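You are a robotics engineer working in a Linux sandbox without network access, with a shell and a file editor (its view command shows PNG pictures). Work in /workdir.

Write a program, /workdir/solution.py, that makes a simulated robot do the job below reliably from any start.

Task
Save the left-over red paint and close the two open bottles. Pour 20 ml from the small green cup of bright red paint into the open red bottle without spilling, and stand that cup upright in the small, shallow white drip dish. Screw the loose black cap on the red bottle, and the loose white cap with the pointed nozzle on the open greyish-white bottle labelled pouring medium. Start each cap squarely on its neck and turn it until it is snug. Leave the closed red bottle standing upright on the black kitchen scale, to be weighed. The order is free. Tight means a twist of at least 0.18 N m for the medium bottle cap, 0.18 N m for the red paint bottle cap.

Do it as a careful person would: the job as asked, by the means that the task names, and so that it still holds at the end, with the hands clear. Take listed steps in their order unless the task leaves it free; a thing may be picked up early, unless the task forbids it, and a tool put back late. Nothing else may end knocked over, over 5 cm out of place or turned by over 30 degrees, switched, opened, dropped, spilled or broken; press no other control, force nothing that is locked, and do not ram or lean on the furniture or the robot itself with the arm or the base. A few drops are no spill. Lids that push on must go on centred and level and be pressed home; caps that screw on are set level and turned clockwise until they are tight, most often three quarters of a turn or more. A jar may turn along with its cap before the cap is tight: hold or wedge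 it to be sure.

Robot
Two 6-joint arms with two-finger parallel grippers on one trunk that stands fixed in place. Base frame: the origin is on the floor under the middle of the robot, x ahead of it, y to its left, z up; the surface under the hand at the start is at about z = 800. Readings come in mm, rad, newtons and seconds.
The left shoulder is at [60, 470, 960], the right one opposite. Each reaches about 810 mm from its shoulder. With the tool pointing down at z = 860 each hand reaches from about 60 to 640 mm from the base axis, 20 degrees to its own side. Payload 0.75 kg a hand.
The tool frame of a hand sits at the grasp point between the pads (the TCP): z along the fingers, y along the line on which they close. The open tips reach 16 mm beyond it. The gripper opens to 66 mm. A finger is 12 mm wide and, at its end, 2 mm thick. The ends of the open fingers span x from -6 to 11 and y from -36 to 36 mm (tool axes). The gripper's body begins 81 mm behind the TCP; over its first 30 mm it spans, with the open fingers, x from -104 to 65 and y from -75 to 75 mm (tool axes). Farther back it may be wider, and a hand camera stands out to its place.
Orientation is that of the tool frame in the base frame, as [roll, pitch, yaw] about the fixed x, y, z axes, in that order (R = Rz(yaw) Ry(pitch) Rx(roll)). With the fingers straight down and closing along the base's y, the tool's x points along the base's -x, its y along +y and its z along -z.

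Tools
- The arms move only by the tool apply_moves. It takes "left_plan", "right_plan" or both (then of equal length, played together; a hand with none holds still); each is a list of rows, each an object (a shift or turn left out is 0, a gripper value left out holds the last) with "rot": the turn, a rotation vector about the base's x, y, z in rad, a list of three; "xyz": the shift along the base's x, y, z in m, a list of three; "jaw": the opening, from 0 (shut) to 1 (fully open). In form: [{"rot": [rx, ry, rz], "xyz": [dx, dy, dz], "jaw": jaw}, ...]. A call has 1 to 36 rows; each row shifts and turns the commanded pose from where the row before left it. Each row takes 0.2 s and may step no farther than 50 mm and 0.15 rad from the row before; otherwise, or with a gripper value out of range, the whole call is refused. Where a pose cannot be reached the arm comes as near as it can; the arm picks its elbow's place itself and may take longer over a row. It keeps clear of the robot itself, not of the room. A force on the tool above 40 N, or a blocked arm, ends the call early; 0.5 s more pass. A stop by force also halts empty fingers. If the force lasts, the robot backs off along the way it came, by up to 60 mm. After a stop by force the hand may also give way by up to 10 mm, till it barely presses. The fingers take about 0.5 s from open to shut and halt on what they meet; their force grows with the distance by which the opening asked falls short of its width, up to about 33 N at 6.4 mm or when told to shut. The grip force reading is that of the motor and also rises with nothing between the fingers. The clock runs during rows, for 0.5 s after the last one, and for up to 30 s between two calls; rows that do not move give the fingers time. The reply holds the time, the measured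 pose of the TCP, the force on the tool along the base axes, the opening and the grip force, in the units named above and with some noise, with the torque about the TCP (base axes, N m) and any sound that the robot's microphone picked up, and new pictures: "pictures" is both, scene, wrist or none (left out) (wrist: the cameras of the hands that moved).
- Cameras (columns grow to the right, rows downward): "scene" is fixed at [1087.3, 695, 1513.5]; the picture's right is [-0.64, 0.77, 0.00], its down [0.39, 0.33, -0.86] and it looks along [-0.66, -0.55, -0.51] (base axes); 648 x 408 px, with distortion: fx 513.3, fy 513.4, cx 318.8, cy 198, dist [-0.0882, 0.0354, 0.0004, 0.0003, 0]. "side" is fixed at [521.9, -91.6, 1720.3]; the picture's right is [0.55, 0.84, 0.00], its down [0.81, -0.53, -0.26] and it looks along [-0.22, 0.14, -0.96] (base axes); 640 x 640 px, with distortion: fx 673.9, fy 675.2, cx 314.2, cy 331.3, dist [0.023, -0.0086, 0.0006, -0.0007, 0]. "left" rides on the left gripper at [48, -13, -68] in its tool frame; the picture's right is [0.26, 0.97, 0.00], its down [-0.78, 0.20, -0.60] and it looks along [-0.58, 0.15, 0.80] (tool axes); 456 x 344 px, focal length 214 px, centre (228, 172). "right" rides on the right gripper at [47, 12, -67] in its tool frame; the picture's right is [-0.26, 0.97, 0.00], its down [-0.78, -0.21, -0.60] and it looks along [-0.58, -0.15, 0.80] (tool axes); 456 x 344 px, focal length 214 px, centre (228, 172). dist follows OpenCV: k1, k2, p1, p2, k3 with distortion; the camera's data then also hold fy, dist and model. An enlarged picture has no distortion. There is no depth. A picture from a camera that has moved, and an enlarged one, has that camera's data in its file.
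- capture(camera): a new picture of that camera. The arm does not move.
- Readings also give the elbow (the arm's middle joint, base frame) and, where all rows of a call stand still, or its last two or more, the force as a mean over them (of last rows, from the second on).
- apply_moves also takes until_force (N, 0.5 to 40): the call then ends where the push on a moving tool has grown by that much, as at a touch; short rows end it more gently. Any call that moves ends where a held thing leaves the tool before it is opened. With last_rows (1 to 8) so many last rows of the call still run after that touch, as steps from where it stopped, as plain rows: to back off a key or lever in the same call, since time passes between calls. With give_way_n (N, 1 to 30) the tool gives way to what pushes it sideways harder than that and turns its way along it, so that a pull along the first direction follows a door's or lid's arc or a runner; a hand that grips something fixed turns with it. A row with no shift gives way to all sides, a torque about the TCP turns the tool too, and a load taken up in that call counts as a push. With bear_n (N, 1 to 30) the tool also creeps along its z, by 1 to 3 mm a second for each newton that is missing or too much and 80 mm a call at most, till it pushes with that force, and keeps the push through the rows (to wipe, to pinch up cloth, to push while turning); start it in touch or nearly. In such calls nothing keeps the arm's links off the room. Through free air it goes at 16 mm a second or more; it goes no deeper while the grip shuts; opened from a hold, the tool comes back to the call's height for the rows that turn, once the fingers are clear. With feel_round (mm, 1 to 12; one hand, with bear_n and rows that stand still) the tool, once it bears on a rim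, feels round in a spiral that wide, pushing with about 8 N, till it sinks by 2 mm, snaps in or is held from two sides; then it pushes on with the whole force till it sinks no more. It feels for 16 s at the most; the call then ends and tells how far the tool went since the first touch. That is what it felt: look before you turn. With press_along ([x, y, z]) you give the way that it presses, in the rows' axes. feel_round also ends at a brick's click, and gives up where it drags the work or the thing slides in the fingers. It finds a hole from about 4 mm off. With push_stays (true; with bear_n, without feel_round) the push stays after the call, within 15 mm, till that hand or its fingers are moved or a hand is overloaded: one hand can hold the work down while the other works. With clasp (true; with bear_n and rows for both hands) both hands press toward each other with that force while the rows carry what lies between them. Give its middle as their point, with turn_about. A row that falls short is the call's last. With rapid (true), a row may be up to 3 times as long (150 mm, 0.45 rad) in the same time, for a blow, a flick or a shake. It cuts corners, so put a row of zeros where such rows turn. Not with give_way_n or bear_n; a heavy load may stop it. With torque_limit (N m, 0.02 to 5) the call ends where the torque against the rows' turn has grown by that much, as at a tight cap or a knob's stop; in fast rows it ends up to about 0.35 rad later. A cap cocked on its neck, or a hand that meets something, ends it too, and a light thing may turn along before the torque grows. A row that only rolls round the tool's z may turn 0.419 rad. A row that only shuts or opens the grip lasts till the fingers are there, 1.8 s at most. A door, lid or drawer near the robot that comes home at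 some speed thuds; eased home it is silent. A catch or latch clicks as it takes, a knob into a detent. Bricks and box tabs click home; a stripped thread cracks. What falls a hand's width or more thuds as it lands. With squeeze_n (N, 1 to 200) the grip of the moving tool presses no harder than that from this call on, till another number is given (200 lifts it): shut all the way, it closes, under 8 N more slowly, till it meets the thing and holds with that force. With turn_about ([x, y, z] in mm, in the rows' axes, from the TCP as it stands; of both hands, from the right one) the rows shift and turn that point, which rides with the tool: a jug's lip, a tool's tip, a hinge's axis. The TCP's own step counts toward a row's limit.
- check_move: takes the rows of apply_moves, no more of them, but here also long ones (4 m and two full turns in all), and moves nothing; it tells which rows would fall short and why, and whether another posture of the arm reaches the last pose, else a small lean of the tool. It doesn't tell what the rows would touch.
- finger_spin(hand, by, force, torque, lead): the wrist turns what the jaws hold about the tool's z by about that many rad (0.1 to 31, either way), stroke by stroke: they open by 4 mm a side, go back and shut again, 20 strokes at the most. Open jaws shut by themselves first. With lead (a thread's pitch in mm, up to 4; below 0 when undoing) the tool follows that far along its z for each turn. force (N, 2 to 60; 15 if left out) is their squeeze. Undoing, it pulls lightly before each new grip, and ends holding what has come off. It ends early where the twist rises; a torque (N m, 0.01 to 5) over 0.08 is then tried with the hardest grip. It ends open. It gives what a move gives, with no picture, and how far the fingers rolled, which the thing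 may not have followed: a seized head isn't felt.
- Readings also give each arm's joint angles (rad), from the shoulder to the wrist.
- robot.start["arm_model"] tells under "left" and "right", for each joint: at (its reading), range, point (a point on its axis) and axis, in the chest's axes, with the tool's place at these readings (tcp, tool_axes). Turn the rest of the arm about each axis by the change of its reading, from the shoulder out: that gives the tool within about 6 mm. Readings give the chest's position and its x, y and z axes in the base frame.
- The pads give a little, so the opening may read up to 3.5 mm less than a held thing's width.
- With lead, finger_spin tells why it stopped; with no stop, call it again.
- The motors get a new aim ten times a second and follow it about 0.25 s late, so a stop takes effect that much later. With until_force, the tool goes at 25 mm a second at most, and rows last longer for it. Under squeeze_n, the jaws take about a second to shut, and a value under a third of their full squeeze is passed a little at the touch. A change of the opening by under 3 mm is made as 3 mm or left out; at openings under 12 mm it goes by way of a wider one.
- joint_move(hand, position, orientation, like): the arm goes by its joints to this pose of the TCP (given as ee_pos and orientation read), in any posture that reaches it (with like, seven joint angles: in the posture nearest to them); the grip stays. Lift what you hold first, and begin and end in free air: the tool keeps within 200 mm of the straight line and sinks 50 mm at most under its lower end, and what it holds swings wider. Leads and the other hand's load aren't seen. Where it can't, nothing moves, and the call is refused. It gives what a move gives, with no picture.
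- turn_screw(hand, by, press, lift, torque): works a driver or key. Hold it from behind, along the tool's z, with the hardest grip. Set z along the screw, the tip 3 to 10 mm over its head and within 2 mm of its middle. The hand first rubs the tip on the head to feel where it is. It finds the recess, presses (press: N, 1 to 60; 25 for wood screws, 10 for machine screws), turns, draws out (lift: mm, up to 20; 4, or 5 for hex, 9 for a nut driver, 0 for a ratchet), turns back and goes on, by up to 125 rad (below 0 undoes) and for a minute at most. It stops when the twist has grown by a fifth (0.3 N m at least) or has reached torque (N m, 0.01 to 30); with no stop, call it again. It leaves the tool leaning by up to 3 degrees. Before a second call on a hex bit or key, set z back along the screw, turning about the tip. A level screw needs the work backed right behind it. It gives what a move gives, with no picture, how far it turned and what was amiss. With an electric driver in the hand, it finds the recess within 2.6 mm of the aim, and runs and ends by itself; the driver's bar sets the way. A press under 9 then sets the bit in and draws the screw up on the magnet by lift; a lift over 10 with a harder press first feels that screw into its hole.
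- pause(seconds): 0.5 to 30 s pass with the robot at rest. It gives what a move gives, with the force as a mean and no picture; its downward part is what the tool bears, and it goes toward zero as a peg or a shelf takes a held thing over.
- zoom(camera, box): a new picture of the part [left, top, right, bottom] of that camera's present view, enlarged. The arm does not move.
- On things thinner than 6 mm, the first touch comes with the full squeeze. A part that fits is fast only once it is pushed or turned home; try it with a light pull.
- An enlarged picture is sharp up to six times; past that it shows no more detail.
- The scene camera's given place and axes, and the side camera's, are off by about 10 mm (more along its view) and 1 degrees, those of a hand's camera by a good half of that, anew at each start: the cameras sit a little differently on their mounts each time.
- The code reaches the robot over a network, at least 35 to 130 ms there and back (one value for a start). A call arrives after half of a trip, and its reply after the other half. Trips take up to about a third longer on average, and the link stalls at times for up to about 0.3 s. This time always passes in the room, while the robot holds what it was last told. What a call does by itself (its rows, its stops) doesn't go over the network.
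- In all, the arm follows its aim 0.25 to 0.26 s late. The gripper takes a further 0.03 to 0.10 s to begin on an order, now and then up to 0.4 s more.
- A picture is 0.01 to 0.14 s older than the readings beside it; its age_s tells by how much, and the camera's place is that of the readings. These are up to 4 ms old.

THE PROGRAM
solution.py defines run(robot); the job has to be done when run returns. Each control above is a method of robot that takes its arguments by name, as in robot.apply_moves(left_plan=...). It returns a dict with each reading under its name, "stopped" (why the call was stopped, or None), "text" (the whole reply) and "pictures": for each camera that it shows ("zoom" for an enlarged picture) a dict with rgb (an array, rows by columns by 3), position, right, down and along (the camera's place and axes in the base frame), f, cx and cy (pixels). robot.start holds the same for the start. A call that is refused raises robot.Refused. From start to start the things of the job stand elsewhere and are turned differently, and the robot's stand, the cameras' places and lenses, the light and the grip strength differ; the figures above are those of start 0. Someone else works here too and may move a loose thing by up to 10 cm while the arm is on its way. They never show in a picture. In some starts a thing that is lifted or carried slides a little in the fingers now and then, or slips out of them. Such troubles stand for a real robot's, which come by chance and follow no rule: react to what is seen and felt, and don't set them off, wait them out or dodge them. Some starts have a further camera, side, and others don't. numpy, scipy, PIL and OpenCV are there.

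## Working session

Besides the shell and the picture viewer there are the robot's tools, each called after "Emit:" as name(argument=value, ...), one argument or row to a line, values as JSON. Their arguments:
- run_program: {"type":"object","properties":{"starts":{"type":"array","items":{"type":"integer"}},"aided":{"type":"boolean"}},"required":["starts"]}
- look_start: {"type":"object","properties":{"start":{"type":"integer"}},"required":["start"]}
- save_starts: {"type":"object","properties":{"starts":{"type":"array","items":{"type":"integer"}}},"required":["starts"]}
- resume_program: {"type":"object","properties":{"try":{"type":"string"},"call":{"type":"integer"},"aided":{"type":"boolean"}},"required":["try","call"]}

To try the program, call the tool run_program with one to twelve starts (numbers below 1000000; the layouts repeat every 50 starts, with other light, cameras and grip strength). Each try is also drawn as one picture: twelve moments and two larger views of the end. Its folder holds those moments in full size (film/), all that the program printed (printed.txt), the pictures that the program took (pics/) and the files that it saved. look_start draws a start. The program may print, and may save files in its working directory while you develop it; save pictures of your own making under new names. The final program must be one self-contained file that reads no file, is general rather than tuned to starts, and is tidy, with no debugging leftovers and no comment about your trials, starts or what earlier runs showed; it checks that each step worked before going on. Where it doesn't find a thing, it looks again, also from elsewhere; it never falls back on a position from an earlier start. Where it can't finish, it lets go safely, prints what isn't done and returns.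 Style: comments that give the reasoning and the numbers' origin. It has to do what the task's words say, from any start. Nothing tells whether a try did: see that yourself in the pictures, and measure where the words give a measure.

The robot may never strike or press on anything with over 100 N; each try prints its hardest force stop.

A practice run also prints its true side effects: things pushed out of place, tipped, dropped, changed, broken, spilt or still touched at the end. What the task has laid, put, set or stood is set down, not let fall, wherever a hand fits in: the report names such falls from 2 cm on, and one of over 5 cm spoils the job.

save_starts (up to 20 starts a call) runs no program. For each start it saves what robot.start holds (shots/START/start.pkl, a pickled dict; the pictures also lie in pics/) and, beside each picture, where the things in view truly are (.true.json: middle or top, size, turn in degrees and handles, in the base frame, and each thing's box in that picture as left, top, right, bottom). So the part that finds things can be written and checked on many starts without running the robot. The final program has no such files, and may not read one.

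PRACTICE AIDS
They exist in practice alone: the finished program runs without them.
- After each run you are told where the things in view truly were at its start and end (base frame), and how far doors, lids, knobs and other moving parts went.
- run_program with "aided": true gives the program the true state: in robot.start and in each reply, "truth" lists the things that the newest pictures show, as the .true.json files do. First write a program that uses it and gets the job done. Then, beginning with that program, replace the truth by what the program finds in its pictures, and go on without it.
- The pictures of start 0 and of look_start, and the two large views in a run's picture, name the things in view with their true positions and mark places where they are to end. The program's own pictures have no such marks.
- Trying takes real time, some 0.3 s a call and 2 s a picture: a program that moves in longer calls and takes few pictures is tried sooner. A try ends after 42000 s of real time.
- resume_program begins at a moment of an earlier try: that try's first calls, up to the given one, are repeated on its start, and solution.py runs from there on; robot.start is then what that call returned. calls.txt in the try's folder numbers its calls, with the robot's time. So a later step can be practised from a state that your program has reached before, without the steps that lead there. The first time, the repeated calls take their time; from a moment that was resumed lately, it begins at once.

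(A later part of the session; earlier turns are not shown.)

Emit:
run_program(
  starts=[0],
  aided=true,
)

```text
start 0: the program ran to its end; ended at 903 s after 629 calls; force stops 0; side effects: none; picture: runs/026_start0/film.png
truly, at the start (base frame, mm): red paint cup middle [486.0, 87.0, 827.0], turned -118.0 degrees; red paint bottle middle [259.0, -27.0, 874.0], turned -72.0 degrees; shallow drip dish middle [571.0, 161.0, 806.0], turned 22.0 degrees; pouring medium bottle middle [490.0, -57.0, 880.0], turned 80.0 degrees; kitchen scale pan top [398.0, 250.0, 818.0], turned -90.0 degrees; kitchen scale tare button middle [294.0, 195.0, 819.0], slid to -0.0 (shut 0.0, open 2.0); red paint bottle cap middle [360.0, -140.0, 808.0], turned -90.0 degrees; kitchen scale middle [380.0, 250.0, 809.0], turned -90.0 degrees; medium bottle cap middle [370.0, -250.0, 823.0], turned -90.0 degrees
truly, at the end (base frame, mm): red paint cup middle [572.0, 158.0, 831.0], turned -83.0 degrees; red paint bottle middle [398.0, 249.0, 892.0], turned -28.0 degrees; shallow drip dish middle [572.0, 160.0, 806.0], turned 21.0 degrees; pouring medium bottle middle [484.0, -203.0, 880.0], turned 72.0 degrees; kitchen scale pan top [398.0, 250.0, 818.0], turned -90.0 degrees; red paint bottle cap middle [398.0, 249.0, 962.0], turned -159.0 degrees; turntable middle [400.0, 680.0, 866.0], turned to -0.0 degrees (shut 0.0, open 360.0); small empty cup middle [300.0, -660.0, 827.0], turned -90.0 degrees; turntable base middle [400.0, 680.0, 826.0], turned -90.0 degrees; kitchen scale middle [380.0, 250.0, 809.0], turned -90.0 degrees; medium bottle cap middle [370.0, -250.0, 823.0], turned -90.0 degrees; kitchen scale tare button middle [294.0, 195.0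, 819.0], slid to -0.0 (shut 0.0, open 2.0); empty pouring cup middle [620.0, 470.0, 842.0], turned -90.0 degrees
truly, parts that move: kitchen scale tare button slides from 0 (shut) to 2 (open) mm: -0 at the start, -0 to -0 on the way, -0 at the end; turntable turns from 0 (shut) to 360 (open) degrees: -0 at the start, -0 to -0 on the way, -0 at the end; airbrush trigger slides from 0 (shut) to 4 (open) mm: -0 at the start, -0 to -0 on the way, -0 at the end
20.5 ml poured
Trying to close the medium bottle: the fingers closed to 1 mm on the medium bottle, which is 60 mm wide
Trying to close the medium bottle: the fingers closed to 0 mm on the medium bottle, which is 60 mm wide
Trying to close the medium bottle: the fingers closed to 0 mm on the medium bottle, which is 60 mm wide
Trying to close the medium bottle: the right arm was stopped in row 5 (right hand): the held thing left the tool; the commanded pose is now the measured one
Not done: close the medium bottle; put the medium bottle back; see that all is still in place
time 903.0 calls 629 pics 220 cpu 131
```

```bash
cd /workdir; cat /tmp/a; ps aux | grep mock | head -3; grep -n "=====" runs/026_start0/notes.txt; sed -n '/===== 3/,$p' runs/026_start0/notes.txt | cut -c1-190
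```

```text
6 | | L:red0.3 L:cup0.0 | | L:red0.3 L:red1.5 R:bla0.0 | L:red0.3 | R:med0.3 L:med1.5 R:whi0.0 | R:med0.3 | (-2.1, 'close the medium bottle', 'left') 1264 rows 27s
Trying to close the red bottle: no hand can get at the black cap as it stands
Trying to close the red bottle: no hand can get at the black cap as it stands
Trying to close the red bottle: no hand can get at the black cap as it stands
Trying to close the red bottle: no hand can get at the black cap as it stands
Not done: close the red bottle; stand the red bottle on the scale; close the medium bottle; put the medium bottle back; see that all is still in place
29 | | L:red0.0 L:cup0.3 | | L:med0.6 | | | (4.0, 'pour 20 ml into the red bottle', 'left') 448 rows 37s
agent     5481  0.0  0.0   4320  2640 ?        S    09:03   0:00 grep mock
1:   0.0 #0 ===== 0 find the things
9:  57.5 #29 ===== 1 pour 20 ml into the red bottle
101: 270.1 #178 ===== 2 stand the cup in the dish
115: 304.2 #203 ===== 3 close the red bottle
189: 606.0 #424 ===== 4 stand the red bottle on the scale
211: 665.5 #467 ===== 5 close the medium bottle
244: 776.5 #548 ===== 5 close the medium bottle
256: 818.7 #575 ===== 5 close the medium bottle
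267: 862.0 #606 ===== 5 close the medium bottle
 304.2 #203 ===== 3 close the red bottle
 311.5 #204 jaws: left (66,) -> 65.6 F 0.0 
 314.8 #205   settle left [ 400.  248. 1003.] [ 0.5  0.6 -1.4] -> [ 0.5  0.6 -1.4] 0.4deg n 0 F [-12.   9.  -3.]
 314.8 #208 search:white cap True [ 378. -249.  800.] true-mine [-7.5 -0.6 -0.8] tilt 0 
 314.8 #208 refresh:left,red bottle False 
 314.8 #211 measure:red bottle,left at [400.4 248.4 818. ] moved [0.3 0.3 0. ] [0. 0. 0.] deg tilt 0.0 like 0.60 true-mine [-3.4 -0.4 -0.7] tilt 0 
 321.6 #214   settle left [400. 248. 988.] [-0.8  1.9 -2.4] -> [-0.1 -0.6  1.4] 0.6deg n 2 F [-8.  4. -5.]
 326.6 #217   settle left [400. 248. 934.] [ 0.5 -1.2 -1.9] -> [ 0.6 -0.5  0.1] 0.5deg n 2 F [-10.   7.  -3.]
 328.6 #218 jaws: left (0, 20) -> 50.8 F 17.6 
 331.9 #220   settle left [400. 249. 954.] [ 1.1 -1.2  4.1] -> [-0.2  0.9 -1.1] 0.3deg n 1 F [ -2.   0. -10.]
 331.9 #220 take:red bottle  
 336.3 #221   settle left [272.  33. 955.] [-0.3 -1.4  1. ] -> [-0.3 -1.4  1. ] 0.4deg n 0 F [-9. 20. -7.]
 338.3 #222   settle left [272.  33. 936.] [1.  0.3 1.6] -> [1.  0.3 1.6] 0.3deg n 0 F [ 2. -5.  4.]
 338.3 #222 carry:left  
 338.3 #225 refresh:left False 
 338.3 #228 measure_held:red bottle,left at [271.2  30.4 819.8] moved [-0.7  0.1  0.3] [ 0.3  0.1 -0. ] deg tilt 0.2 like 0.52 true-mine [-5.3  0.8  0.5] tilt 0 
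 342.4 #229   settle left [272.  32. 813.] [-0.4  0.1  0.7] -> [-0.4  0.1  0.7] 0.1deg n 0 F [  9. -22.  -1.]
 346.8 #232   settle left [272.  32. 805.] [-0.3 -1.2 -0.2] -> [-0.1 -0.7  0.5] 0.2deg n 2 F [-2.  4.  2.]
 351.3 #234 jaws: left (66,) -> 65.8 F 0.1 
 358.7 #236 release:left  
 358.7 #236 put:left  
 358.7 #238 measure:red bottle at [273.4  31.4 800. ] moved [ 0.4 -0.8  0. ] [0. 0. 0.] deg tilt 0.0 like 0.53 true-mine [-5.4  1.6 -0.7] tilt 0 
 360.7 #239 jaws: left (66,) -> 65.8 F 0.0 
 369.9 #242   settle left [244.  92. 891.] [ 2.7 -5.2  4.4] -> [-0.6  1.1 -0.7] 0.5deg n 1 F [-5.  8.  5.]
 369.9 #245 search:medium bottle True [497. -54. 800.] true-mine [-6.7 -3.3  0. ] tilt 0 
 369.9 #245 search:white cap False [ 378. -249.  800.]  
 369.9 #245 refresh:left,red bottle False 
 369.9 #248 measure:red bottle,left at [274.7  32.6 800. ] moved [1.3 1.2 0. ] [0. 0. 0.] deg tilt 0.0 like 0.44 true-mine [-6.7  0.4 -0.7] tilt 0 
 380.2 #253   settle left [252.  80. 890.] [-0.2  1.6 -2.4] -> [ 0.6 -0.3 -0.7] 0.3deg n 4 F [-1.  4.  8.]
 388.7 #259   settle left [271.  41. 886.] [-1.1  0.6 -2.2] -> [0.4 0.2 0. ] 0.1deg n 5 F [-2.  5.  5.]
 390.5 #260 jaws: left (0, 28) -> 51.1 F 25.2 
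 393.0 #262 jaws: right (np.float64(59.8),) -> 60.0 F 0.1 
 397.3 #263   settle right [ 366. -140.  860.] [0.4 2.3 0.3] -> [0.4 2.3 0.3] 0.3deg n 0 F [-10. -11.   2.]
 397.3 #266 search:medium bottle True [495. -56. 800.] true-mine [-5.  -1.2  0. ] tilt 0 
 397.3 #266 refresh:right,black cap False 
 397.3 #269 measure:black cap,right at [ 366.5 -139.9  800. ] moved [0.4 0.  0. ] [0. 0. 0.] deg tilt 0.0 like 0.52 true-mine [-6.5 -0.1  0. ] tilt 0 
 405.5 #273   settle right [ 366. -140.  845.] [1.8 1.7 3.5] -> [ 0.1  0.4 -0.2] 0.3deg n 3 F [ 5.  5. -7.]
 408.7 #275   settle right [ 366. -140.  820.] [-0.4 -0.6 -1.5] -> [0.3 0.1 0. ] 0.4deg n 1 F [2. 3. 6.]
 411.5 #276 jaws: right (0, 15) -> 34.2 F 12.4 
 413.6 #277   settle right [ 365. -141.  838.] [0.4 0.9 1.1] -> [0.4 0.9 1.1] 0.2deg n 0 F [  0.  -0. -10.]
 413.6 #277 take:black cap  
 416.9 #278   settle right [ 365. -142.  994.] [-1.2 -0.   0.2] -> [-1.2 -0.   0.2] 0.4deg n 0 F [-1.  0. -8.]
 426.6 #280   settle right [256.  14. 994.] [0.  0.4 2.1] -> [0.  0.4 2.1] 0.4deg n 0 F [-11. -25.  -8.]
 426.6 #280 carry:right  
 426.6 #284 measure_held:black cap,right at [253.2  14.3 971.4] moved [ 0.3 -0.2 -0.2] [ 0.4 -0.6  0. ] deg tilt 0.6 like 0.22 true-mine [-4.1  0.7 -0.4] tilt 1 
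 426.6 #287 measure:red bottle,right at [272.2  28.6 800.1] moved [-3.6 -0.6  0.2] [0.6 0.3 0. ] deg tilt 0.1 like 0.51 true-mine [-4.2  0.3 -0.8] tilt 0 
 436.2 #292   settle right [272.  29. 962.] [ 1.6 -0.4  0.5] -> [0.1 0.4 1. ] 0.4deg n 4 F [ -7. -15.  -3.]
 443.1 #297   settle right [272.  29. 954.] [ 1.8 -0.  -1.6] -> [-0.1 -1.4 -0.8] 0.5deg n 4 F [-4. -7.  1.]
 448.7 #301   settle right [272.  29. 948.] [1.4 1.1 3.3] -> [0.2 0.2 1.9] 0.2deg n 3 F [-10. -19.  -8.]
 452.3 #303 jaws: right (0,) -> 33.8 F 31.6 
 477.6 #322   settle right [271.  29. 994.] [1.  0.9 2.3] -> [1.  0.9 2.3] 0.5deg n 0 F [-13. -28. -10.]
 479.6 #323   settle right [254.  12. 994.] [ 0.1 -0.3  1.2] -> [ 0.1 -0.3  1.2] 0.4deg n 0 F [14. 28.  6.]
 479.6 #323 carry:right  
 479.6 #327 measure_held:black cap,right at [253.5  11.2 974.7] moved [ 0.1 -0.1 -0. ] [-0.1 -0.3 -0. ] deg tilt 1.3 like 0.23 true-mine [-4.4  0.9  0.3] tilt 0 
 479.6 #330 measure:red bottle,right at [272.7  28.5 799.8] moved [-0.3  0.1 -0.2] [ 0.3  0.3 -0. ] deg tilt 0.3 like 0.51 true-mine [-5.   0.8  0.5] tilt 0 
 488.9 #335   settle right [273.  28. 961.] [-1.   0.9  1.1] -> [-1.7 -1.9 -5.6] 0.5deg n 4 F [ -8. -17.  -3.]
 492.1 #337   settle right [273.  28. 953.] [-0.3 -0.7  0.3] -> [-0.3 -0.1 -0.1] 0.3deg n 1 F [ 4.  8. -4.]
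 497.9 #341   settle right [273.  28. 947.] [ 0.6 -0.3 -1.8] -> [ 0.2 -0.3 -1.7] 0.3deg n 3 F [-2. -0.  7.]
 501.9 #343 jaws: right (0,) -> 33.8 F 31.5 
 531.9 #366   settle right [273.  29. 994.] [1.6 1.1 4.7] -> [0.3 0.9 3.6] 0.6deg n 4 F [-12. -28. -10.]
 535.1 #368   settle right [255.  11. 994.] [-0.3 -1.  12.2] -> [0.8 0.3 0.3] 0.3deg n 1 F [14. 28.  7.]
 535.1 #368 carry:right  
 535.1 #372 measure_held:black cap,right at [252.7  10.  974.2] moved [-0.3  0.1 -1.2] [0.3 0.8 0. ] deg tilt 0.8 like 0.22 true-mine [-4.7  1.1 -0.2] tilt 1 
 535.1 #375 measure:red bottle,right at [272.9  27.5 800.3] moved [ 0.2 -1.1  0.5] [-0.6 -0.2  0. ] deg tilt 0.4 like 0.50 true-mine [-4.9  1.  -1. ] tilt 0 
 542.2 #378   settle right [273.  28. 962.] [-1.5  1.7  3.5] -> [-0.5 -0.1 -0.8] 0.3deg n 2 F [ -8. -17.  -5.]
 549.1 #383   settle right [273.  28. 954.] [ 0.4 -1.1  0.1] -> [0.4 0.9 0.8] 0.2deg n 4 F [ 6. 10. -4.]
 552.3 #385   settle right [273.  28. 948.] [1.1 0.5 3.2] -> [ 0.5 -0.1  0.7] 0.4deg n 1 F [ -7. -10.  -2.]
 555.9 #387 jaws: right (0,) -> 33.7 F 31.4 
 573.6 #404 jaws: right (0,) -> 33.7 F 31.9 
 585.6 #416 jaws: right (66,) -> 65.7 F 0.1 
 593.0 #418 release:right  
 595.5 #419 jaws: left (66,) -> 66.0 F 0.1 
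 606.0 #422 release:left  
 606.0 #424 measure:red bottle at [273.6  28.1 800. ] moved [-0.2  0.1  0. ] [0. 0. 0.] deg tilt 0.0 like 0.46 true-mine [-4.6  0.9 -2. ] tilt 0 
 606.0 #424 ===== 4 stand the red bottle on the scale
 609.1 #425 jaws: left (66,) -> 66.0 F 0.1 
 615.2 #427   settle left [274.  28. 988.] [-2.2 -1.   2. ] -> [1.  1.  1.6] 0.6deg n 1 F [-7. 18. -6.]
 615.2 #430 refresh:left,red bottle False 
 615.2 #433 measure:red bottle,left at [273.9  28.5 800. ] moved [0.2 0.5 0. ] [0. 0. 0.] deg tilt 0.0 like 0.52 true-mine [-4.9  0.5 -2. ] tilt 0 
 622.5 #437   settle left [274.  29. 973.] [-1.   0.3  0.9] -> [-0.2 -0.2 -0.4] 0.4deg n 3 F [ 0. -0. -4.]
 631.2 #443   settle left [274.  29. 916.] [-0.5  0.8  0.1] -> [-0.6  0.4 -0.4] 0.3deg n 5 F [-2.  3. -0.]
 633.2 #444 jaws: left (0, 20) -> 50.9 F 18.3 
 636.5 #446   settle left [274.  30. 936.] [ 1.3 -2.7  3.5] -> [ 0.3 -0.6 -0.4] 0.5deg n 1 F [  1.  -0. -10.]
 636.5 #446 take:red bottle  
 637.7 #447   settle left [273.  30. 954.] [ 0.3  0.4 -1.4] -> [ 0.3  0.4 -1.4] 0.2deg n 0 F [ -1.   2. -10.]
 642.2 #448   settle left [400. 250. 954.] [ 2.3 -1.1  2.3] -> [ 2.3 -1.1  2.3] 0.5deg n 0 F [ 15. -10.   0.]
 642.2 #448 carry:left  
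 642.2 #451 search:white cap True [ 378. -249.  800.] true-mine [-7.7 -0.7 -0.8] tilt 0 
 642.2 #451 refresh:left,scale False 
 642.2 #454 measure_held:red bottle,left at [394.5 252.3 834.1] moved [-0.9 -0.2 -0.6] [0.  0.2 0. ] deg tilt 0.9 like 0.53 true-mine [-3.5 -0.8 -2. ] tilt 1 
 651.9 #459   settle left [401. 250. 831.] [-1.5 -2.3 -1.3] -> [-0.9 -0.   0.5] 0.2deg n 4 F [-2.  3. -1.]
 655.2 #461   settle left [401. 250. 823.] [-1.2  0.5 -2. ] -> [-0.3 -0.4  1. ] 0.2deg n 1 F [ 2. -3.  5.]
 659.7 #463 jaws: left (66,) -> 65.9 F 0.1 
 665.5 #465 release:left  
 665.5 #465 put:left,scale  
 665.5 #467 measure:red bottle at [400.8 248.8 818. ] moved [-1.3 -0.6  0. ] [0. 0. 0.] deg tilt 0.0 like 0.54 true-mine [-2.8  0.2 -2. ] tilt 0 
 665.5 #467 ===== 5 close the medium bottle
 672.7 #468 jaws: right (np.float64(55.2),) -> 54.7 F 0.1 
 679.6 #471   settle right [475. -75. 998.] [-0.9 -2.1  3.1] -> [ 0.4 -0.7  0.7] 0.2deg n 2 F [12. 12. -3.]
 679.6 #474 search:white cap True [ 377. -249.  800.] true-mine [-7.3 -0.7 -0.8] tilt 0 
 679.6 #474 refresh:right,medium bottle False 
 679.6 #477 measure:medium bottle,right at [495.2 -56.6 800. ] moved [ 0.2 -0.8  0. ] [0. 0. 0.] deg tilt 0.0 like 0.32 true-mine [-5.2 -0.4  0. ] tilt 0 
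 691.2 #484   settle right [481. -70. 986.] [ 0.7  0.3 -2.1] -> [-0.2 -0.1 -0.4] 0.3deg n 6 F [-10.  -8.  -2.]
 698.1 #489   settle right [491. -60. 965.] [ 0.4 -0.2  1.5] -> [ 0.5 -0.  -0.7] 0.7deg n 4 F [-15. -12.  -3.]
 700.3 #490 jaws: right (0, 25) -> 31.7 F 22.9 
 703.5 #492   settle right [492. -60. 986.] [-1.1  0.9  3. ] -> [-0.   0.5 -1. ] 0.4deg n 1 F [ -0.   1. -12.]
 703.5 #492 take:medium bottle  
 706.1 #493   settle right [ 429. -111.  987.] [-0.1  0.7  1.5] -> [-0.1  0.7  1.5] 0.4deg n 0 F [16. 13. -1.]
 707.1 #494   settle right [ 429. -111.  986.] [-0.2 -1.2 -1.6] -> [-0.2 -1.2 -1.6] 0.3deg n 0 F [  2.  -0. -10.]
 707.1 #494 carry:right  
 707.1 #497 refresh:right False 
 707.1 #500 measure_held:medium bottle,right at [ 432.9 -106.5  822.9] moved [-0.1  0.9  1. ] [-0.3  0.3 -0. ] deg tilt 0.4 like 0.35 true-mine [-5.   1.   0.1] tilt 0 
 718.9 #507   settle right [ 432. -108.  813.] [-1.4 -1.2 -2.7] -> [-1.  -0.3 -2.1] 0.5deg n 6 F [ 8.  5. -4.]
 725.8 #512   settle right [ 432. -108.  805.] [0.4 1.5 2.5] -> [0.5 0.  0. ] 0.6deg n 4 F [-11. -11.  -5.]
 733.5 #516 jaws: right (np.float64(55.2),) -> 54.7 F 0.0 
 739.6 #518 release:right  
 739.6 #518 put:right  
 739.6 #520 measure:medium bottle at [ 432.7 -107.9  800. ] moved [-1.5 -2.1  0. ] [0. 0. 0.] deg tilt 0.0 like 0.38 true-mine [-5.7 -0.1  0. ] tilt 0 
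 741.7 #521 jaws: left (np.float64(55.2),) -> 54.9 F 0.0 
 750.3 #524   settle left [394. -48. 892.] [ 0.5 -3.2  3.8] -> [ 0.5 -0.7  2.1] 0.4deg n 1 F [-8. 11.  6.]
 750.3 #527 search:medium bottle True [ 434. -106.  800.] true-mine [-7.1 -2.4  0. ] tilt 0 
 750.3 #527 refresh:left,medium bottle False 
 750.3 #530 measure:medium bottle,left at [ 432.8 -107.8  800. ] moved [-1.3 -2.2  0. ] [0. 0. 0.] deg tilt 0.0 like 0.29 true-mine [-5.8 -0.2  0. ] tilt 0 
 755.8 #532   settle left [402. -61. 890.] [-0.4 -0.2  2.1] -> [-0.5  0.3 -1.2] 0.6deg n 1 F [-5. 11.  8.]
 760.6 #535   settle left [ 428. -100.  886.] [-0.6 -1.2 -2.6] -> [-0.2  0.1  0.8] 0.6deg n 2 F [-6.  9.  6.]
 763.6 #536 jaws: left (0, 28) -> 1.0 F 0.1 
 766.3 #537 jaws: left (np.float64(55.2),) -> 55.6 F 0.0 
 776.5 #540 release:left  
 776.5 #548 search:medium bottle True [ 452. -142.  800.] true-mine [-5.7  0.7  0. ] tilt 0 
 776.5 #548 ===== 5 close the medium bottle
 784.9 #549 jaws: left (np.float64(55.2),) -> 55.6 F 0.1 
 792.6 #551   settle left [413. -82. 892.] [-0.2 -0.9  0.4] -> [-0.2 -0.9  0.4] 0.4deg n 0 F [-7. 12.  7.]
 792.6 #554 search:medium bottle True [ 454. -140.  800.] true-mine [-7.7 -0.9  0. ] tilt 0 
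 792.6 #554 refresh:left,medium bottle False 
 792.6 #557 measure:medium bottle,left at [ 452.  -141.3  800. ] moved [-1.7 -1.2  0. ] [0. 0. 0.] deg tilt 0.0 like 0.28 true-mine [-6.   0.3  0. ] tilt 0 
 797.0 #558   settle left [422. -94. 890.] [ 0.7 -0.2  0.9] -> [ 0.7 -0.2  0.9] 0.3deg n 0 F [-8. 16.  7.]
 803.1 #562   settle left [ 447. -134.  886.] [-0.7 -0.2 -1.5] -> [ 0.1  0.3 -0.3] 0.1deg n 3 F [-5.  9.  5.]
 805.7 #563 jaws: left (0, 28) -> 0.3 F 0.0 
 808.4 #564 jaws: left (np.float64(55.2),) -> 55.7 F 0.0 
 818.7 #567 release:left  
 818.7 #575 search:medium bottle True [ 471. -175.  800.] true-mine [-7.9 -1.3  0. ] tilt 0 
 818.7 #575 ===== 5 close the medium bottle
 826.2 #576 jaws: left (np.float64(55.2),) -> 55.7 F 0.1 
 832.2 #577   settle left [ 433. -115.  892.] [-1.2 -0.5  0.4] -> [-1.2 -0.5  0.4] 0.6deg n 0 F [-7. 14.  8.]
 832.2 #580 refresh:left,medium bottle False 
 832.2 #583 measure:medium bottle,left at [ 470.6 -174.6  800. ] moved [-0.3  0.1  0. ] [0. 0. 0.] deg tilt 0.0 like 0.36 true-mine [-7.6 -1.4  0. ] tilt 0 
 840.2 #588   settle left [ 441. -127.  890.] [ 1.2 -0.9  2.4] -> [0.3 0.4 1.3] 0.2deg n 4 F [-6. 12.  5.]
 847.5 #593   settle left [ 466. -167.  886.] [ 0.1 -0.2  1.3] -> [ 0.3 -0.5 -0.4] 0.7deg n 4 F [-3.  4. -8.]
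 850.1 #594 jaws: left (0, 28) -> 0.0 F 25.3 
 851.7 #595 jaws: left (np.float64(55.2),) -> 55.5 F 0.0 
 862.0 #598 release:left  
 862.0 #606 search:medium bottle True [ 490. -207.  800.] true-mine [-6.2 -0.6  0. ] tilt 0 
 862.0 #606 ===== 5 close the medium bottle
 870.9 #607 jaws: right (np.float64(55.2),) -> 54.7 F 0.1 
 874.7 #608   settle right [ 490. -207. 1002.] [ 0.8  0.9 -2.1] -> [ 0.8  0.9 -2.1] 0.6deg n 0 F [-19. -12.  -5.]
 874.7 #611 refresh:right,medium bottle False 
 874.7 #614 measure:medium bottle,right at [ 490.3 -208.   800. ] moved [ 0.1 -0.6  0. ] [0. 0. 0.] deg tilt 0.0 like 0.27 true-mine [-6.3  0.   0. ] tilt 0 
 885.7 #621   settle right [ 490. -208.  988.] [0.6 1.3 3.9] -> [-0.2  0.4 -0.9] 0.5deg n 6 F [3. 1. 5.]
 887.7 #622   settle right [ 490. -208.  962.] [ 0.2 -0.   0.9] -> [ 0.2 -0.   0.9] 0.1deg n 0 F [20. 11.  3.]
 889.9 #623 jaws: right (0, 25) -> 31.7 F 22.3 
 891.9 #624   settle right [ 490. -208.  984.] [-1.5 -0.7  2.3] -> [-1.5 -0.7  2.3] 0.2deg n 0 F [ -2.  -0. -11.]
 891.9 #624 take:medium bottle  
 893.1 #625   settle right [ 492. -207.  984.] [0.5 0.2 0.7] -> [0.5 0.2 0.7] 0.2deg n 0 F [ -3.  -1. -12.]
 895.2 #626 STOPPED the right arm was stopped in row 5 (right hand): the held thing left the tool; the commanded pose is now the measured one [ 477.51 -165.53  985.98]
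 895.2 #626 carry:right TROUBLE the right arm was stopped in row 5 (right hand): the held thing left the tool; the commanded pose is now the measured one
 895.2 #626 put:right TROUBLE the right arm was stopped in row 5 (right hand): the held thing left the tool; the commanded pose is now the measured one
 897.0 #627 jaws: right (np.float64(55.2),) -> 55.1 F 0.1 
 903.0 #629 release:right  
```

View /workdir/runs/026_start0/film.png

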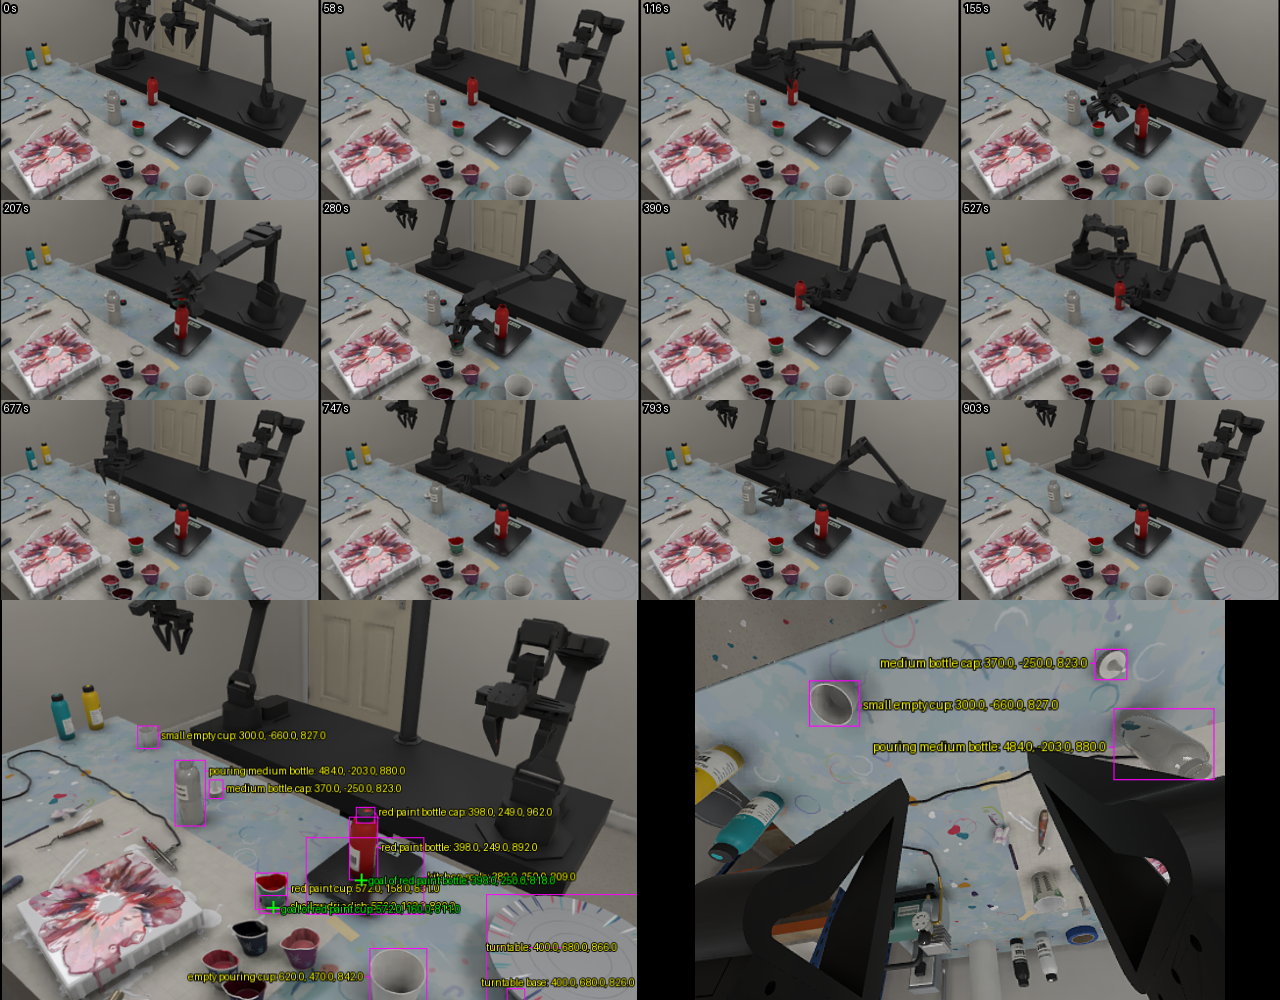

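```bash
cd /workdir/dev; cat mv.py; python3 mv.py 026_start0 300-324 2>&1 | cut -c1-200; echo; python3 mv.py 026_start0 340-367 | cut -c1-200; echo; python3 mv.py 026_start0 384-418 | cut -c1-200
```

```text
from off import *
M=restore(rundir(sys.argv[1])+'/moves.pkl'); a,b=map(int,sys.argv[2].split('-'))
for m in M:
    if a<=m['call']<=b: print(m['call'],m['arm'][0],m['n'],m['pose'].p.round(1),'ax',np.degrees(m['pose'].axis[:2]).round(1),'q',m['q'].round(3)[[1,2,5]],'gap',m['gap'],'F',np.round(m['F']),'T',m['T'],m['stopped'] or '')
300 r 3 [272.7  29.2 963.9] ax [-0.2 -0.3] q [ 0.72  0.78 -2.81] gap 34.2 F [ -6. -11.  -3.] T [-0.35, 0.09, -0.01] 
301 r 3 [272.8  29.7 964.2] ax [-0.1 -0.2] q [ 0.72  0.78 -2.81] gap 34.2 F [-10. -19.  -8.] T [0.32, -0.23, -0.05] 
302 r 8 [273.  29. 962.] ax [-0.3 -0.2] q [ 0.72  0.79 -2.81] gap 34.2 F [ 8. 19.  2.] T [-0.34, 0.3, 0.05] 
303 r 4 [273.3  29.4 961.1] ax [-0.3  0. ] q [ 0.71  0.8  -2.81] gap 33.8 F [14. 31.  5.] T [-0.42, 0.17, -0.03] 
304 r 2 [273.5  29.  960.9] ax [-0.1  0.1] q [ 0.71  0.8  -2.62] gap 33.8 F [13. 29.  4.] T [-0.28, 0.08, 0.05] 
305 r 2 [273.   28.6 961.1] ax [-0.2  0.1] q [ 0.71  0.81 -2.42] gap 33.8 F [14. 31.  6.] T [-0.38, 0.13, 0.09] 
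306 r 2 [273.3  28.4 961.3] ax [-0.2  0.2] q [ 0.71  0.81 -2.22] gap 33.8 F [ 7. 15. -0.] T [-0.05, -0.07, 0.01] 
307 r 2 [273.4  28.4 962.8] ax [-0.2  0.2] q [ 0.71  0.81 -2.02] gap 33.8 F [-1.  0. -6.] T [0.25, -0.06, 0.03] 
308 r 2 [273.8  28.5 962.9] ax [-0.1  0.2] q [ 0.71  0.8  -1.82] gap 33.8 F [ 6. 12. -2.] T [0.11, 0.04, 0.01] 
309 r 2 [273.4  28.3 962.6] ax [-0.1  0.2] q [ 0.71  0.81 -1.62] gap 33.8 F [ 5. 12. -1.] T [-0.07, -0.03, 0.05] 
310 r 2 [273.4  28.3 962.7] ax [-0.2  0.3] q [ 0.7   0.81 -1.42] gap 33.8 F [ 0.  2. -4.] T [0.24, -0.21, 0.0] 
311 r 2 [273.3  28.2 962.6] ax [-0.3  0.3] q [ 0.7   0.81 -1.22] gap 33.8 F [11. 23.  5.] T [-0.33, 0.18, 0.07] 
312 r 2 [273.3  28.1 962.8] ax [-0.3  0.3] q [ 0.7   0.81 -1.02] gap 33.8 F [ 5. 12. -1.] T [-0.01, -0.04, 0.0] 
313 r 2 [273.2  28.1 962.4] ax [-0.3  0.3] q [ 0.7   0.81 -0.82] gap 33.8 F [ 3.  5. -3.] T [0.36, -0.08, 0.02] 
314 r 2 [273.   28.  960.4] ax [-0.4  0.3] q [ 0.7   0.82 -0.62] gap 33.8 F [ 6. 14.  0.] T [0.12, -0.05, 0.04] 
315 r 2 [272.6  27.9 961. ] ax [-0.5  0.2] q [ 0.7   0.82 -0.42] gap 33.8 F [-3. -4. -7.] T [0.21, -0.19, 0.02] 
316 r 2 [272.4  27.9 963. ] ax [-0.4  0.3] q [ 0.7   0.81 -0.22] gap 33.8 F [ 3.  8. -2.] T [-0.22, 0.06, 0.06] 
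317 r 2 [272.5  28.2 963.2] ax [-0.4  0.4] q [ 0.7   0.81 -0.03] gap 33.8 F [ 9. 21.  4.] T [-0.43, 0.18, 0.07] 
318 r 2 [272.2  28.2 963.2] ax [-0.5  0.5] q [0.7  0.81 0.17] gap 33.8 F [ 1.  2. -2.] T [0.17, 0.0, -0.01] 
319 r 2 [272.4  28.6 962.8] ax [-0.5  0.5] q [0.7  0.81 0.37] gap 33.8 F [10. 25.  6.] T [-0.49, 0.19, 0.08] 
320 r 23 [273.   28.4 965.5] ax [-0.1  0.6] q [ 0.7   0.81 -2.81] gap 33.8 F [ 6. 14.  1.] T [-0.26, 0.13, -0.01] 
321 r 10 [271.2  29.2 989.2] ax [-0.2  0.1] q [ 0.73  0.68 -2.81] gap 33.8 F [-13. -27.  -9.] T [0.39, -0.25, -0.11] 
322 r 2 [270.2  28.3 992.2] ax [-0.2 -0.4] q [ 0.73  0.66 -2.81] gap 33.8 F [-13. -28. -10.] T [0.46, -0.14, -0.07] 
323 r 7 [254.   12.3 993.2] ax [0.2 0.3] q [ 0.59  0.91 -2.79] gap 33.8 F [14. 28.  6.] T [-0.39, 0.2, 0.08] 

340 r 3 [273.5  29.3 967.5] ax [-0.1 -0. ] q [ 0.72  0.77 -2.82] gap 33.8 F [ 0.  5. 10.] T [-0.33, 0.11, -0.01] 
341 r 3 [273.6  29.3 967.5] ax [-0.1  0.2] q [ 0.71  0.78 -2.82] gap 33.8 F [-2. -0.  7.] T [0.2, -0.16, -0.01] 
342 r 10 [273.9  28.7 967.8] ax [0.3 1. ] q [ 0.69  0.81 -2.81] gap 33.8 F [11. 24. 13.] T [-0.41, 0.33, 0.09] 
343 r 4 [274.   28.6 967.8] ax [0.3 1. ] q [ 0.69  0.81 -2.81] gap 33.8 F [10. 23. 10.] T [-0.39, 0.3, 0.08] 
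344 r 2 [274.5  27.5 968. ] ax [0.4 1. ] q [ 0.69  0.82 -2.62] gap 33.8 F [ 6. 14.  8.] T [-0.22, 0.11, 0.12] 
345 r 2 [275.   27.1 967.7] ax [0.4 0.9] q [ 0.69  0.82 -2.41] gap 33.8 F [-1.  0.  1.] T [-0.2, 0.04, 0.05] 
346 r 2 [274.7  27.3 967.7] ax [0.3 1. ] q [ 0.69  0.82 -2.22] gap 33.8 F [3. 8. 7.] T [-0.29, 0.09, 0.12] 
347 r 2 [275.5  27.1 968.5] ax [0.4 1.1] q [ 0.69  0.82 -2.01] gap 33.8 F [ -6. -12.  -4.] T [0.06, -0.01, 0.03] 
348 r 2 [275.5  27.7 968.5] ax [0.4 1.2] q [ 0.69  0.82 -1.82] gap 33.7 F [2. 5. 3.] T [-0.3, 0.04, 0.09] 
349 r 2 [275.5  27.5 968.5] ax [0.4 1.2] q [ 0.69  0.82 -1.61] gap 33.7 F [ -9. -18.  -5.] T [0.02, -0.15, 0.0] 
350 r 2 [275.9  27.6 968.5] ax [0.5 1.2] q [ 0.69  0.82 -1.41] gap 33.7 F [5. 9. 9.] T [-0.43, 0.22, 0.07] 
351 r 2 [277.4  26.8 968.6] ax [0.6 1.1] q [ 0.69  0.82 -1.21] gap 33.7 F [5. 8. 7.] T [-0.5, 0.08, 0.11] 
352 r 2 [277.7  26.9 968.6] ax [0.6 1.2] q [ 0.69  0.82 -1.02] gap 33.7 F [ 0. -1.  1.] T [-0.09, -0.09, 0.01] 
353 r 2 [278.3  26.9 968.6] ax [0.6 1.3] q [ 0.69  0.82 -0.82] gap 33.7 F [ 6. 13.  8.] T [-0.23, 0.09, 0.09] 
354 r 2 [278.8  26.9 968.6] ax [0.6 1.4] q [ 0.68  0.83 -0.62] gap 33.7 F [ 9. 15. 10.] T [-0.26, 0.1, 0.09] 
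355 r 2 [277.9  27.2 968.7] ax [0.3 1.5] q [ 0.68  0.82 -0.41] gap 33.7 F [ -4. -10.  -2.] T [0.35, -0.29, -0.02] 
356 r 2 [278.9  26.6 968.7] ax [0.6 1.5] q [ 0.68  0.83 -0.22] gap 33.7 F [ 8. 16. 11.] T [-0.36, 0.11, 0.09] 
357 r 2 [279.4  26.3 968.7] ax [0.7 1.5] q [ 0.68  0.83 -0.02] gap 33.7 F [ 8. 13. 10.] T [-0.39, 0.17, 0.12] 
358 r 2 [279.2  26.3 968.7] ax [0.6 1.5] q [0.68 0.83 0.18] gap 33.7 F [ 8. 11. 10.] T [-0.42, 0.19, 0.1] 
359 r 2 [279.2  26.3 968.7] ax [0.6 1.5] q [0.68 0.83 0.38] gap 33.7 F [ 8. 12. 10.] T [-0.44, 0.15, 0.12] 
360 r 23 [276.5  27.6 970.9] ax [0.9 1.4] q [ 0.68  0.82 -2.8 ] gap 33.7 F [5. 8. 6.] T [-0.4, 0.31, 0.0] 
361 r 9 [273.3  28.5 987.3] ax [0.3 0.1] q [ 0.72  0.7  -2.81] gap 33.7 F [-12. -28. -10.] T [0.4, -0.21, -0.06] 
362 r 2 [271.8  27.4 989.4] ax [-0.3 -0.4] q [ 0.73  0.68 -2.82] gap 33.7 F [-13. -28. -10.] T [0.38, -0.28, -0.09] 
363 r 3 [272.8  27.4 989.3] ax [ 0.1 -0.6] q [ 0.73  0.67 -2.81] gap 33.7 F [4. 9. 7.] T [-0.36, 0.22, 0.07] 
364 r 3 [272.8  27.4 989.3] ax [ 0.1 -0.6] q [ 0.73  0.67 -2.81] gap 33.7 F [-12. -25.  -9.] T [0.45, -0.14, -0.04] 
365 r 3 [272.8  27.4 989.4] ax [ 0.1 -0.6] q [ 0.73  0.67 -2.81] gap 33.7 F [-10. -22.  -8.] T [0.43, -0.07, -0.04] 
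366 r 3 [273.1  27.6 990.6] ax [ 0.1 -0.5] q [ 0.73  0.67 -2.81] gap 33.7 F [-12. -28. -10.] T [0.44, -0.14, -0.01] 
367 r 7 [254.8  12.4 982. ] ax [-0.4 -1.2] q [ 0.62  0.9  -2.8 ] gap 33.7 F [14. 28.  6.] T [-0.41, 0.2, 0.11] 

384 r 7 [272.8  29.2 964.3] ax [-0.5 -0.4] q [ 0.72  0.77 -2.81] gap 33.7 F [-2.  0.  4.] T [-0.41, 0.12, 0.07] 
385 r 3 [273.4  29.7 966.8] ax [-0.2 -0.4] q [ 0.73  0.76 -2.81] gap 33.7 F [ -7. -10.  -2.] T [0.06, 0.12, 0.01] 
386 r 8 [273.1  29.7 959.4] ax [-0.   0.1] q [ 0.71  0.81 -2.81] gap 33.7 F [14. 30.  5.] T [-0.4, 0.09, -0.01] 
387 r 4 [273.   29.6 959.4] ax [-0.   0.1] q [ 0.71  0.81 -2.81] gap 33.7 F [12. 28.  4.] T [-0.39, 0.17, -0.02] 
388 r 2 [273.2  29.4 959.4] ax [0.1 0.2] q [ 0.71  0.81 -2.62] gap 33.7 F [13. 30.  6.] T [-0.3, 0.09, 0.08] 
389 r 2 [273.3  29.1 959.2] ax [0.2 0.1] q [ 0.71  0.81 -2.42] gap 33.7 F [-2. -4. -9.] T [0.42, -0.22, 0.06] 
390 r 2 [273.4  28.7 959.3] ax [ 0.1 -0. ] q [ 0.71  0.81 -2.22] gap 33.7 F [ 2.  5. -6.] T [0.22, 0.08, 0.06] 
391 r 2 [273.6  28.3 959.1] ax [ 0.1 -0. ] q [ 0.71  0.81 -2.02] gap 33.7 F [ 3. 10. -4.] T [0.11, -0.03, 0.05] 
392 r 2 [273.7  28.1 958.9] ax [-0.  0.] q [ 0.71  0.82 -1.82] gap 33.7 F [ 2.  4. -5.] T [0.13, -0.07, 0.06] 
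393 r 2 [273.8  28.  958.9] ax [ 0.1 -0. ] q [ 0.71  0.82 -1.62] gap 33.7 F [ 8. 16. -1.] T [-0.26, 0.26, 0.09] 
394 r 2 [273.9  28.  958.7] ax [0. 0.] q [ 0.71  0.82 -1.43] gap 33.7 F [ -3.  -6. -10.] T [0.28, 0.1, 0.08] 
395 r 2 [273.8  27.9 958.9] ax [ 0.  -0.1] q [ 0.71  0.82 -1.23] gap 33.7 F [ -5. -10. -10.] T [0.31, 0.03, 0.05] 
396 r 2 [273.8  27.8 958.9] ax [-0.  -0.1] q [ 0.71  0.82 -1.03] gap 33.7 F [ -5. -10. -11.] T [0.37, -0.03, 0.07] 
397 r 2 [273.7  27.7 958.9] ax [-0.1 -0.1] q [ 0.71  0.82 -0.82] gap 33.7 F [-0.  0. -7.] T [-0.02, 0.15, 0.07] 
398 r 2 [273.7  27.7 958.7] ax [-0.1 -0.1] q [ 0.71  0.82 -0.62] gap 33.7 F [10. 21.  3.] T [-0.51, 0.47, 0.17] 
399 r 2 [273.5  27.9 958.6] ax [-0.1 -0.1] q [ 0.71  0.82 -0.43] gap 33.7 F [-0.  1. -7.] T [-0.05, 0.2, 0.08] 
400 r 2 [273.4  27.9 957.7] ax [-0.1  0.1] q [ 0.7   0.83 -0.23] gap 33.7 F [12. 28.  7.] T [-0.61, 0.34, 0.15] 
401 r 2 [273.1  28.  957.8] ax [-0.2  0.1] q [ 0.7   0.83 -0.03] gap 33.7 F [ -7. -10. -12.] T [0.3, -0.1, 0.07] 
402 r 2 [272.8  28.1 958.1] ax [-0.1  0.1] q [0.7  0.82 0.17] gap 33.7 F [ 8. 17.  2.] T [-0.52, 0.37, 0.12] 
403 r 2 [272.8  28.4 957.5] ax [-0.2  0.2] q [0.7  0.83 0.38] gap 33.7 F [ 7. 17.  1.] T [-0.45, 0.28, 0.11] 
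404 r 4 [272.8  28.4 957.5] ax [-0.2  0.2] q [0.7  0.83 0.38] gap 33.7 F [ 7. 18.  1.] T [-0.43, 0.31, 0.15] 
405 r 2 [272.6  28.6 957.4] ax [-0.2  0.2] q [0.7  0.83 0.57] gap 33.7 F [ 7. 17.  1.] T [-0.46, 0.27, 0.14] 
406 r 2 [272.4  28.8 957.6] ax [-0.2  0.2] q [0.7  0.83 0.77] gap 33.7 F [ 3.  8. -3.] T [-0.52, 0.34, 0.13] 
407 r 2 [272.2  28.9 957.7] ax [-0.2  0.2] q [0.7  0.82 0.97] gap 33.7 F [ -8. -13. -11.] T [0.19, 0.01, 0.08] 
408 r 2 [272.2  29.1 957.7] ax [-0.1  0.3] q [0.7  0.83 1.17] gap 33.7 F [ -7. -12. -10.] T [0.19, 0.04, 0.06] 
409 r 2 [272.2  29.2 957.6] ax [-0.2  0.4] q [0.7  0.83 1.37] gap 33.7 F [ 7. 17.  1.] T [-0.42, 0.31, 0.14] 
410 r 2 [272.3  29.5 956.9] ax [-0.1  0.4] q [0.7  0.83 1.57] gap 33.7 F [ 9. 21.  2.] T [-0.35, 0.4, 0.24] 
411 r 1 [272.2  29.6 956.7] ax [-0.1  0.4] q [0.7  0.83 1.62] gap 33.7 F [10. 25.  5.] T [-0.47, 0.3, 0.28] 
412 r 1 [272.1  29.6 956.7] ax [0.  0.5] q [0.7  0.83 1.68] gap 33.7 F [ -2.  -2. -10.] T [0.36, 0.04, 0.28] 
413 r 1 [272.1  29.7 956.6] ax [0.  0.5] q [0.7  0.83 1.74] gap 33.7 F [11. 26.  4.] T [-0.43, 0.22, 0.34] 
414 r 1 [271.9  29.6 956.5] ax [0.  0.5] q [0.7  0.83 1.79] gap 33.7 F [ 5. 13. -2.] T [-0.01, 0.14, 0.33] 
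415 r 1 [271.8  29.6 956.5] ax [0.  0.5] q [0.7  0.83 1.85] gap 33.7 F [-3. -2. -9.] T [0.38, -0.19, 0.35] 
416 r 4 [273.9  28.7 957.1] ax [0.  0.5] q [0.7  0.83 1.88] gap 65.7 F [ 4.  9. -2.] T [0.09, 0.09, 0.04] 
417 r 8 [275.   27.3 995.4] ax [0.3 0.5] q [0.72 0.68 1.88] gap 65.7 F [-0.  0.  4.] T [-0.42, 0.17, 0.04] 
418 r 22 [ 300.6 -470.4 1131.5] ax [-0.4  0. ] q [-0.37  1.7  -0.12] gap 65.7 F [12.  0.  8.] T [0.07, -0.32, -0.02] 
```

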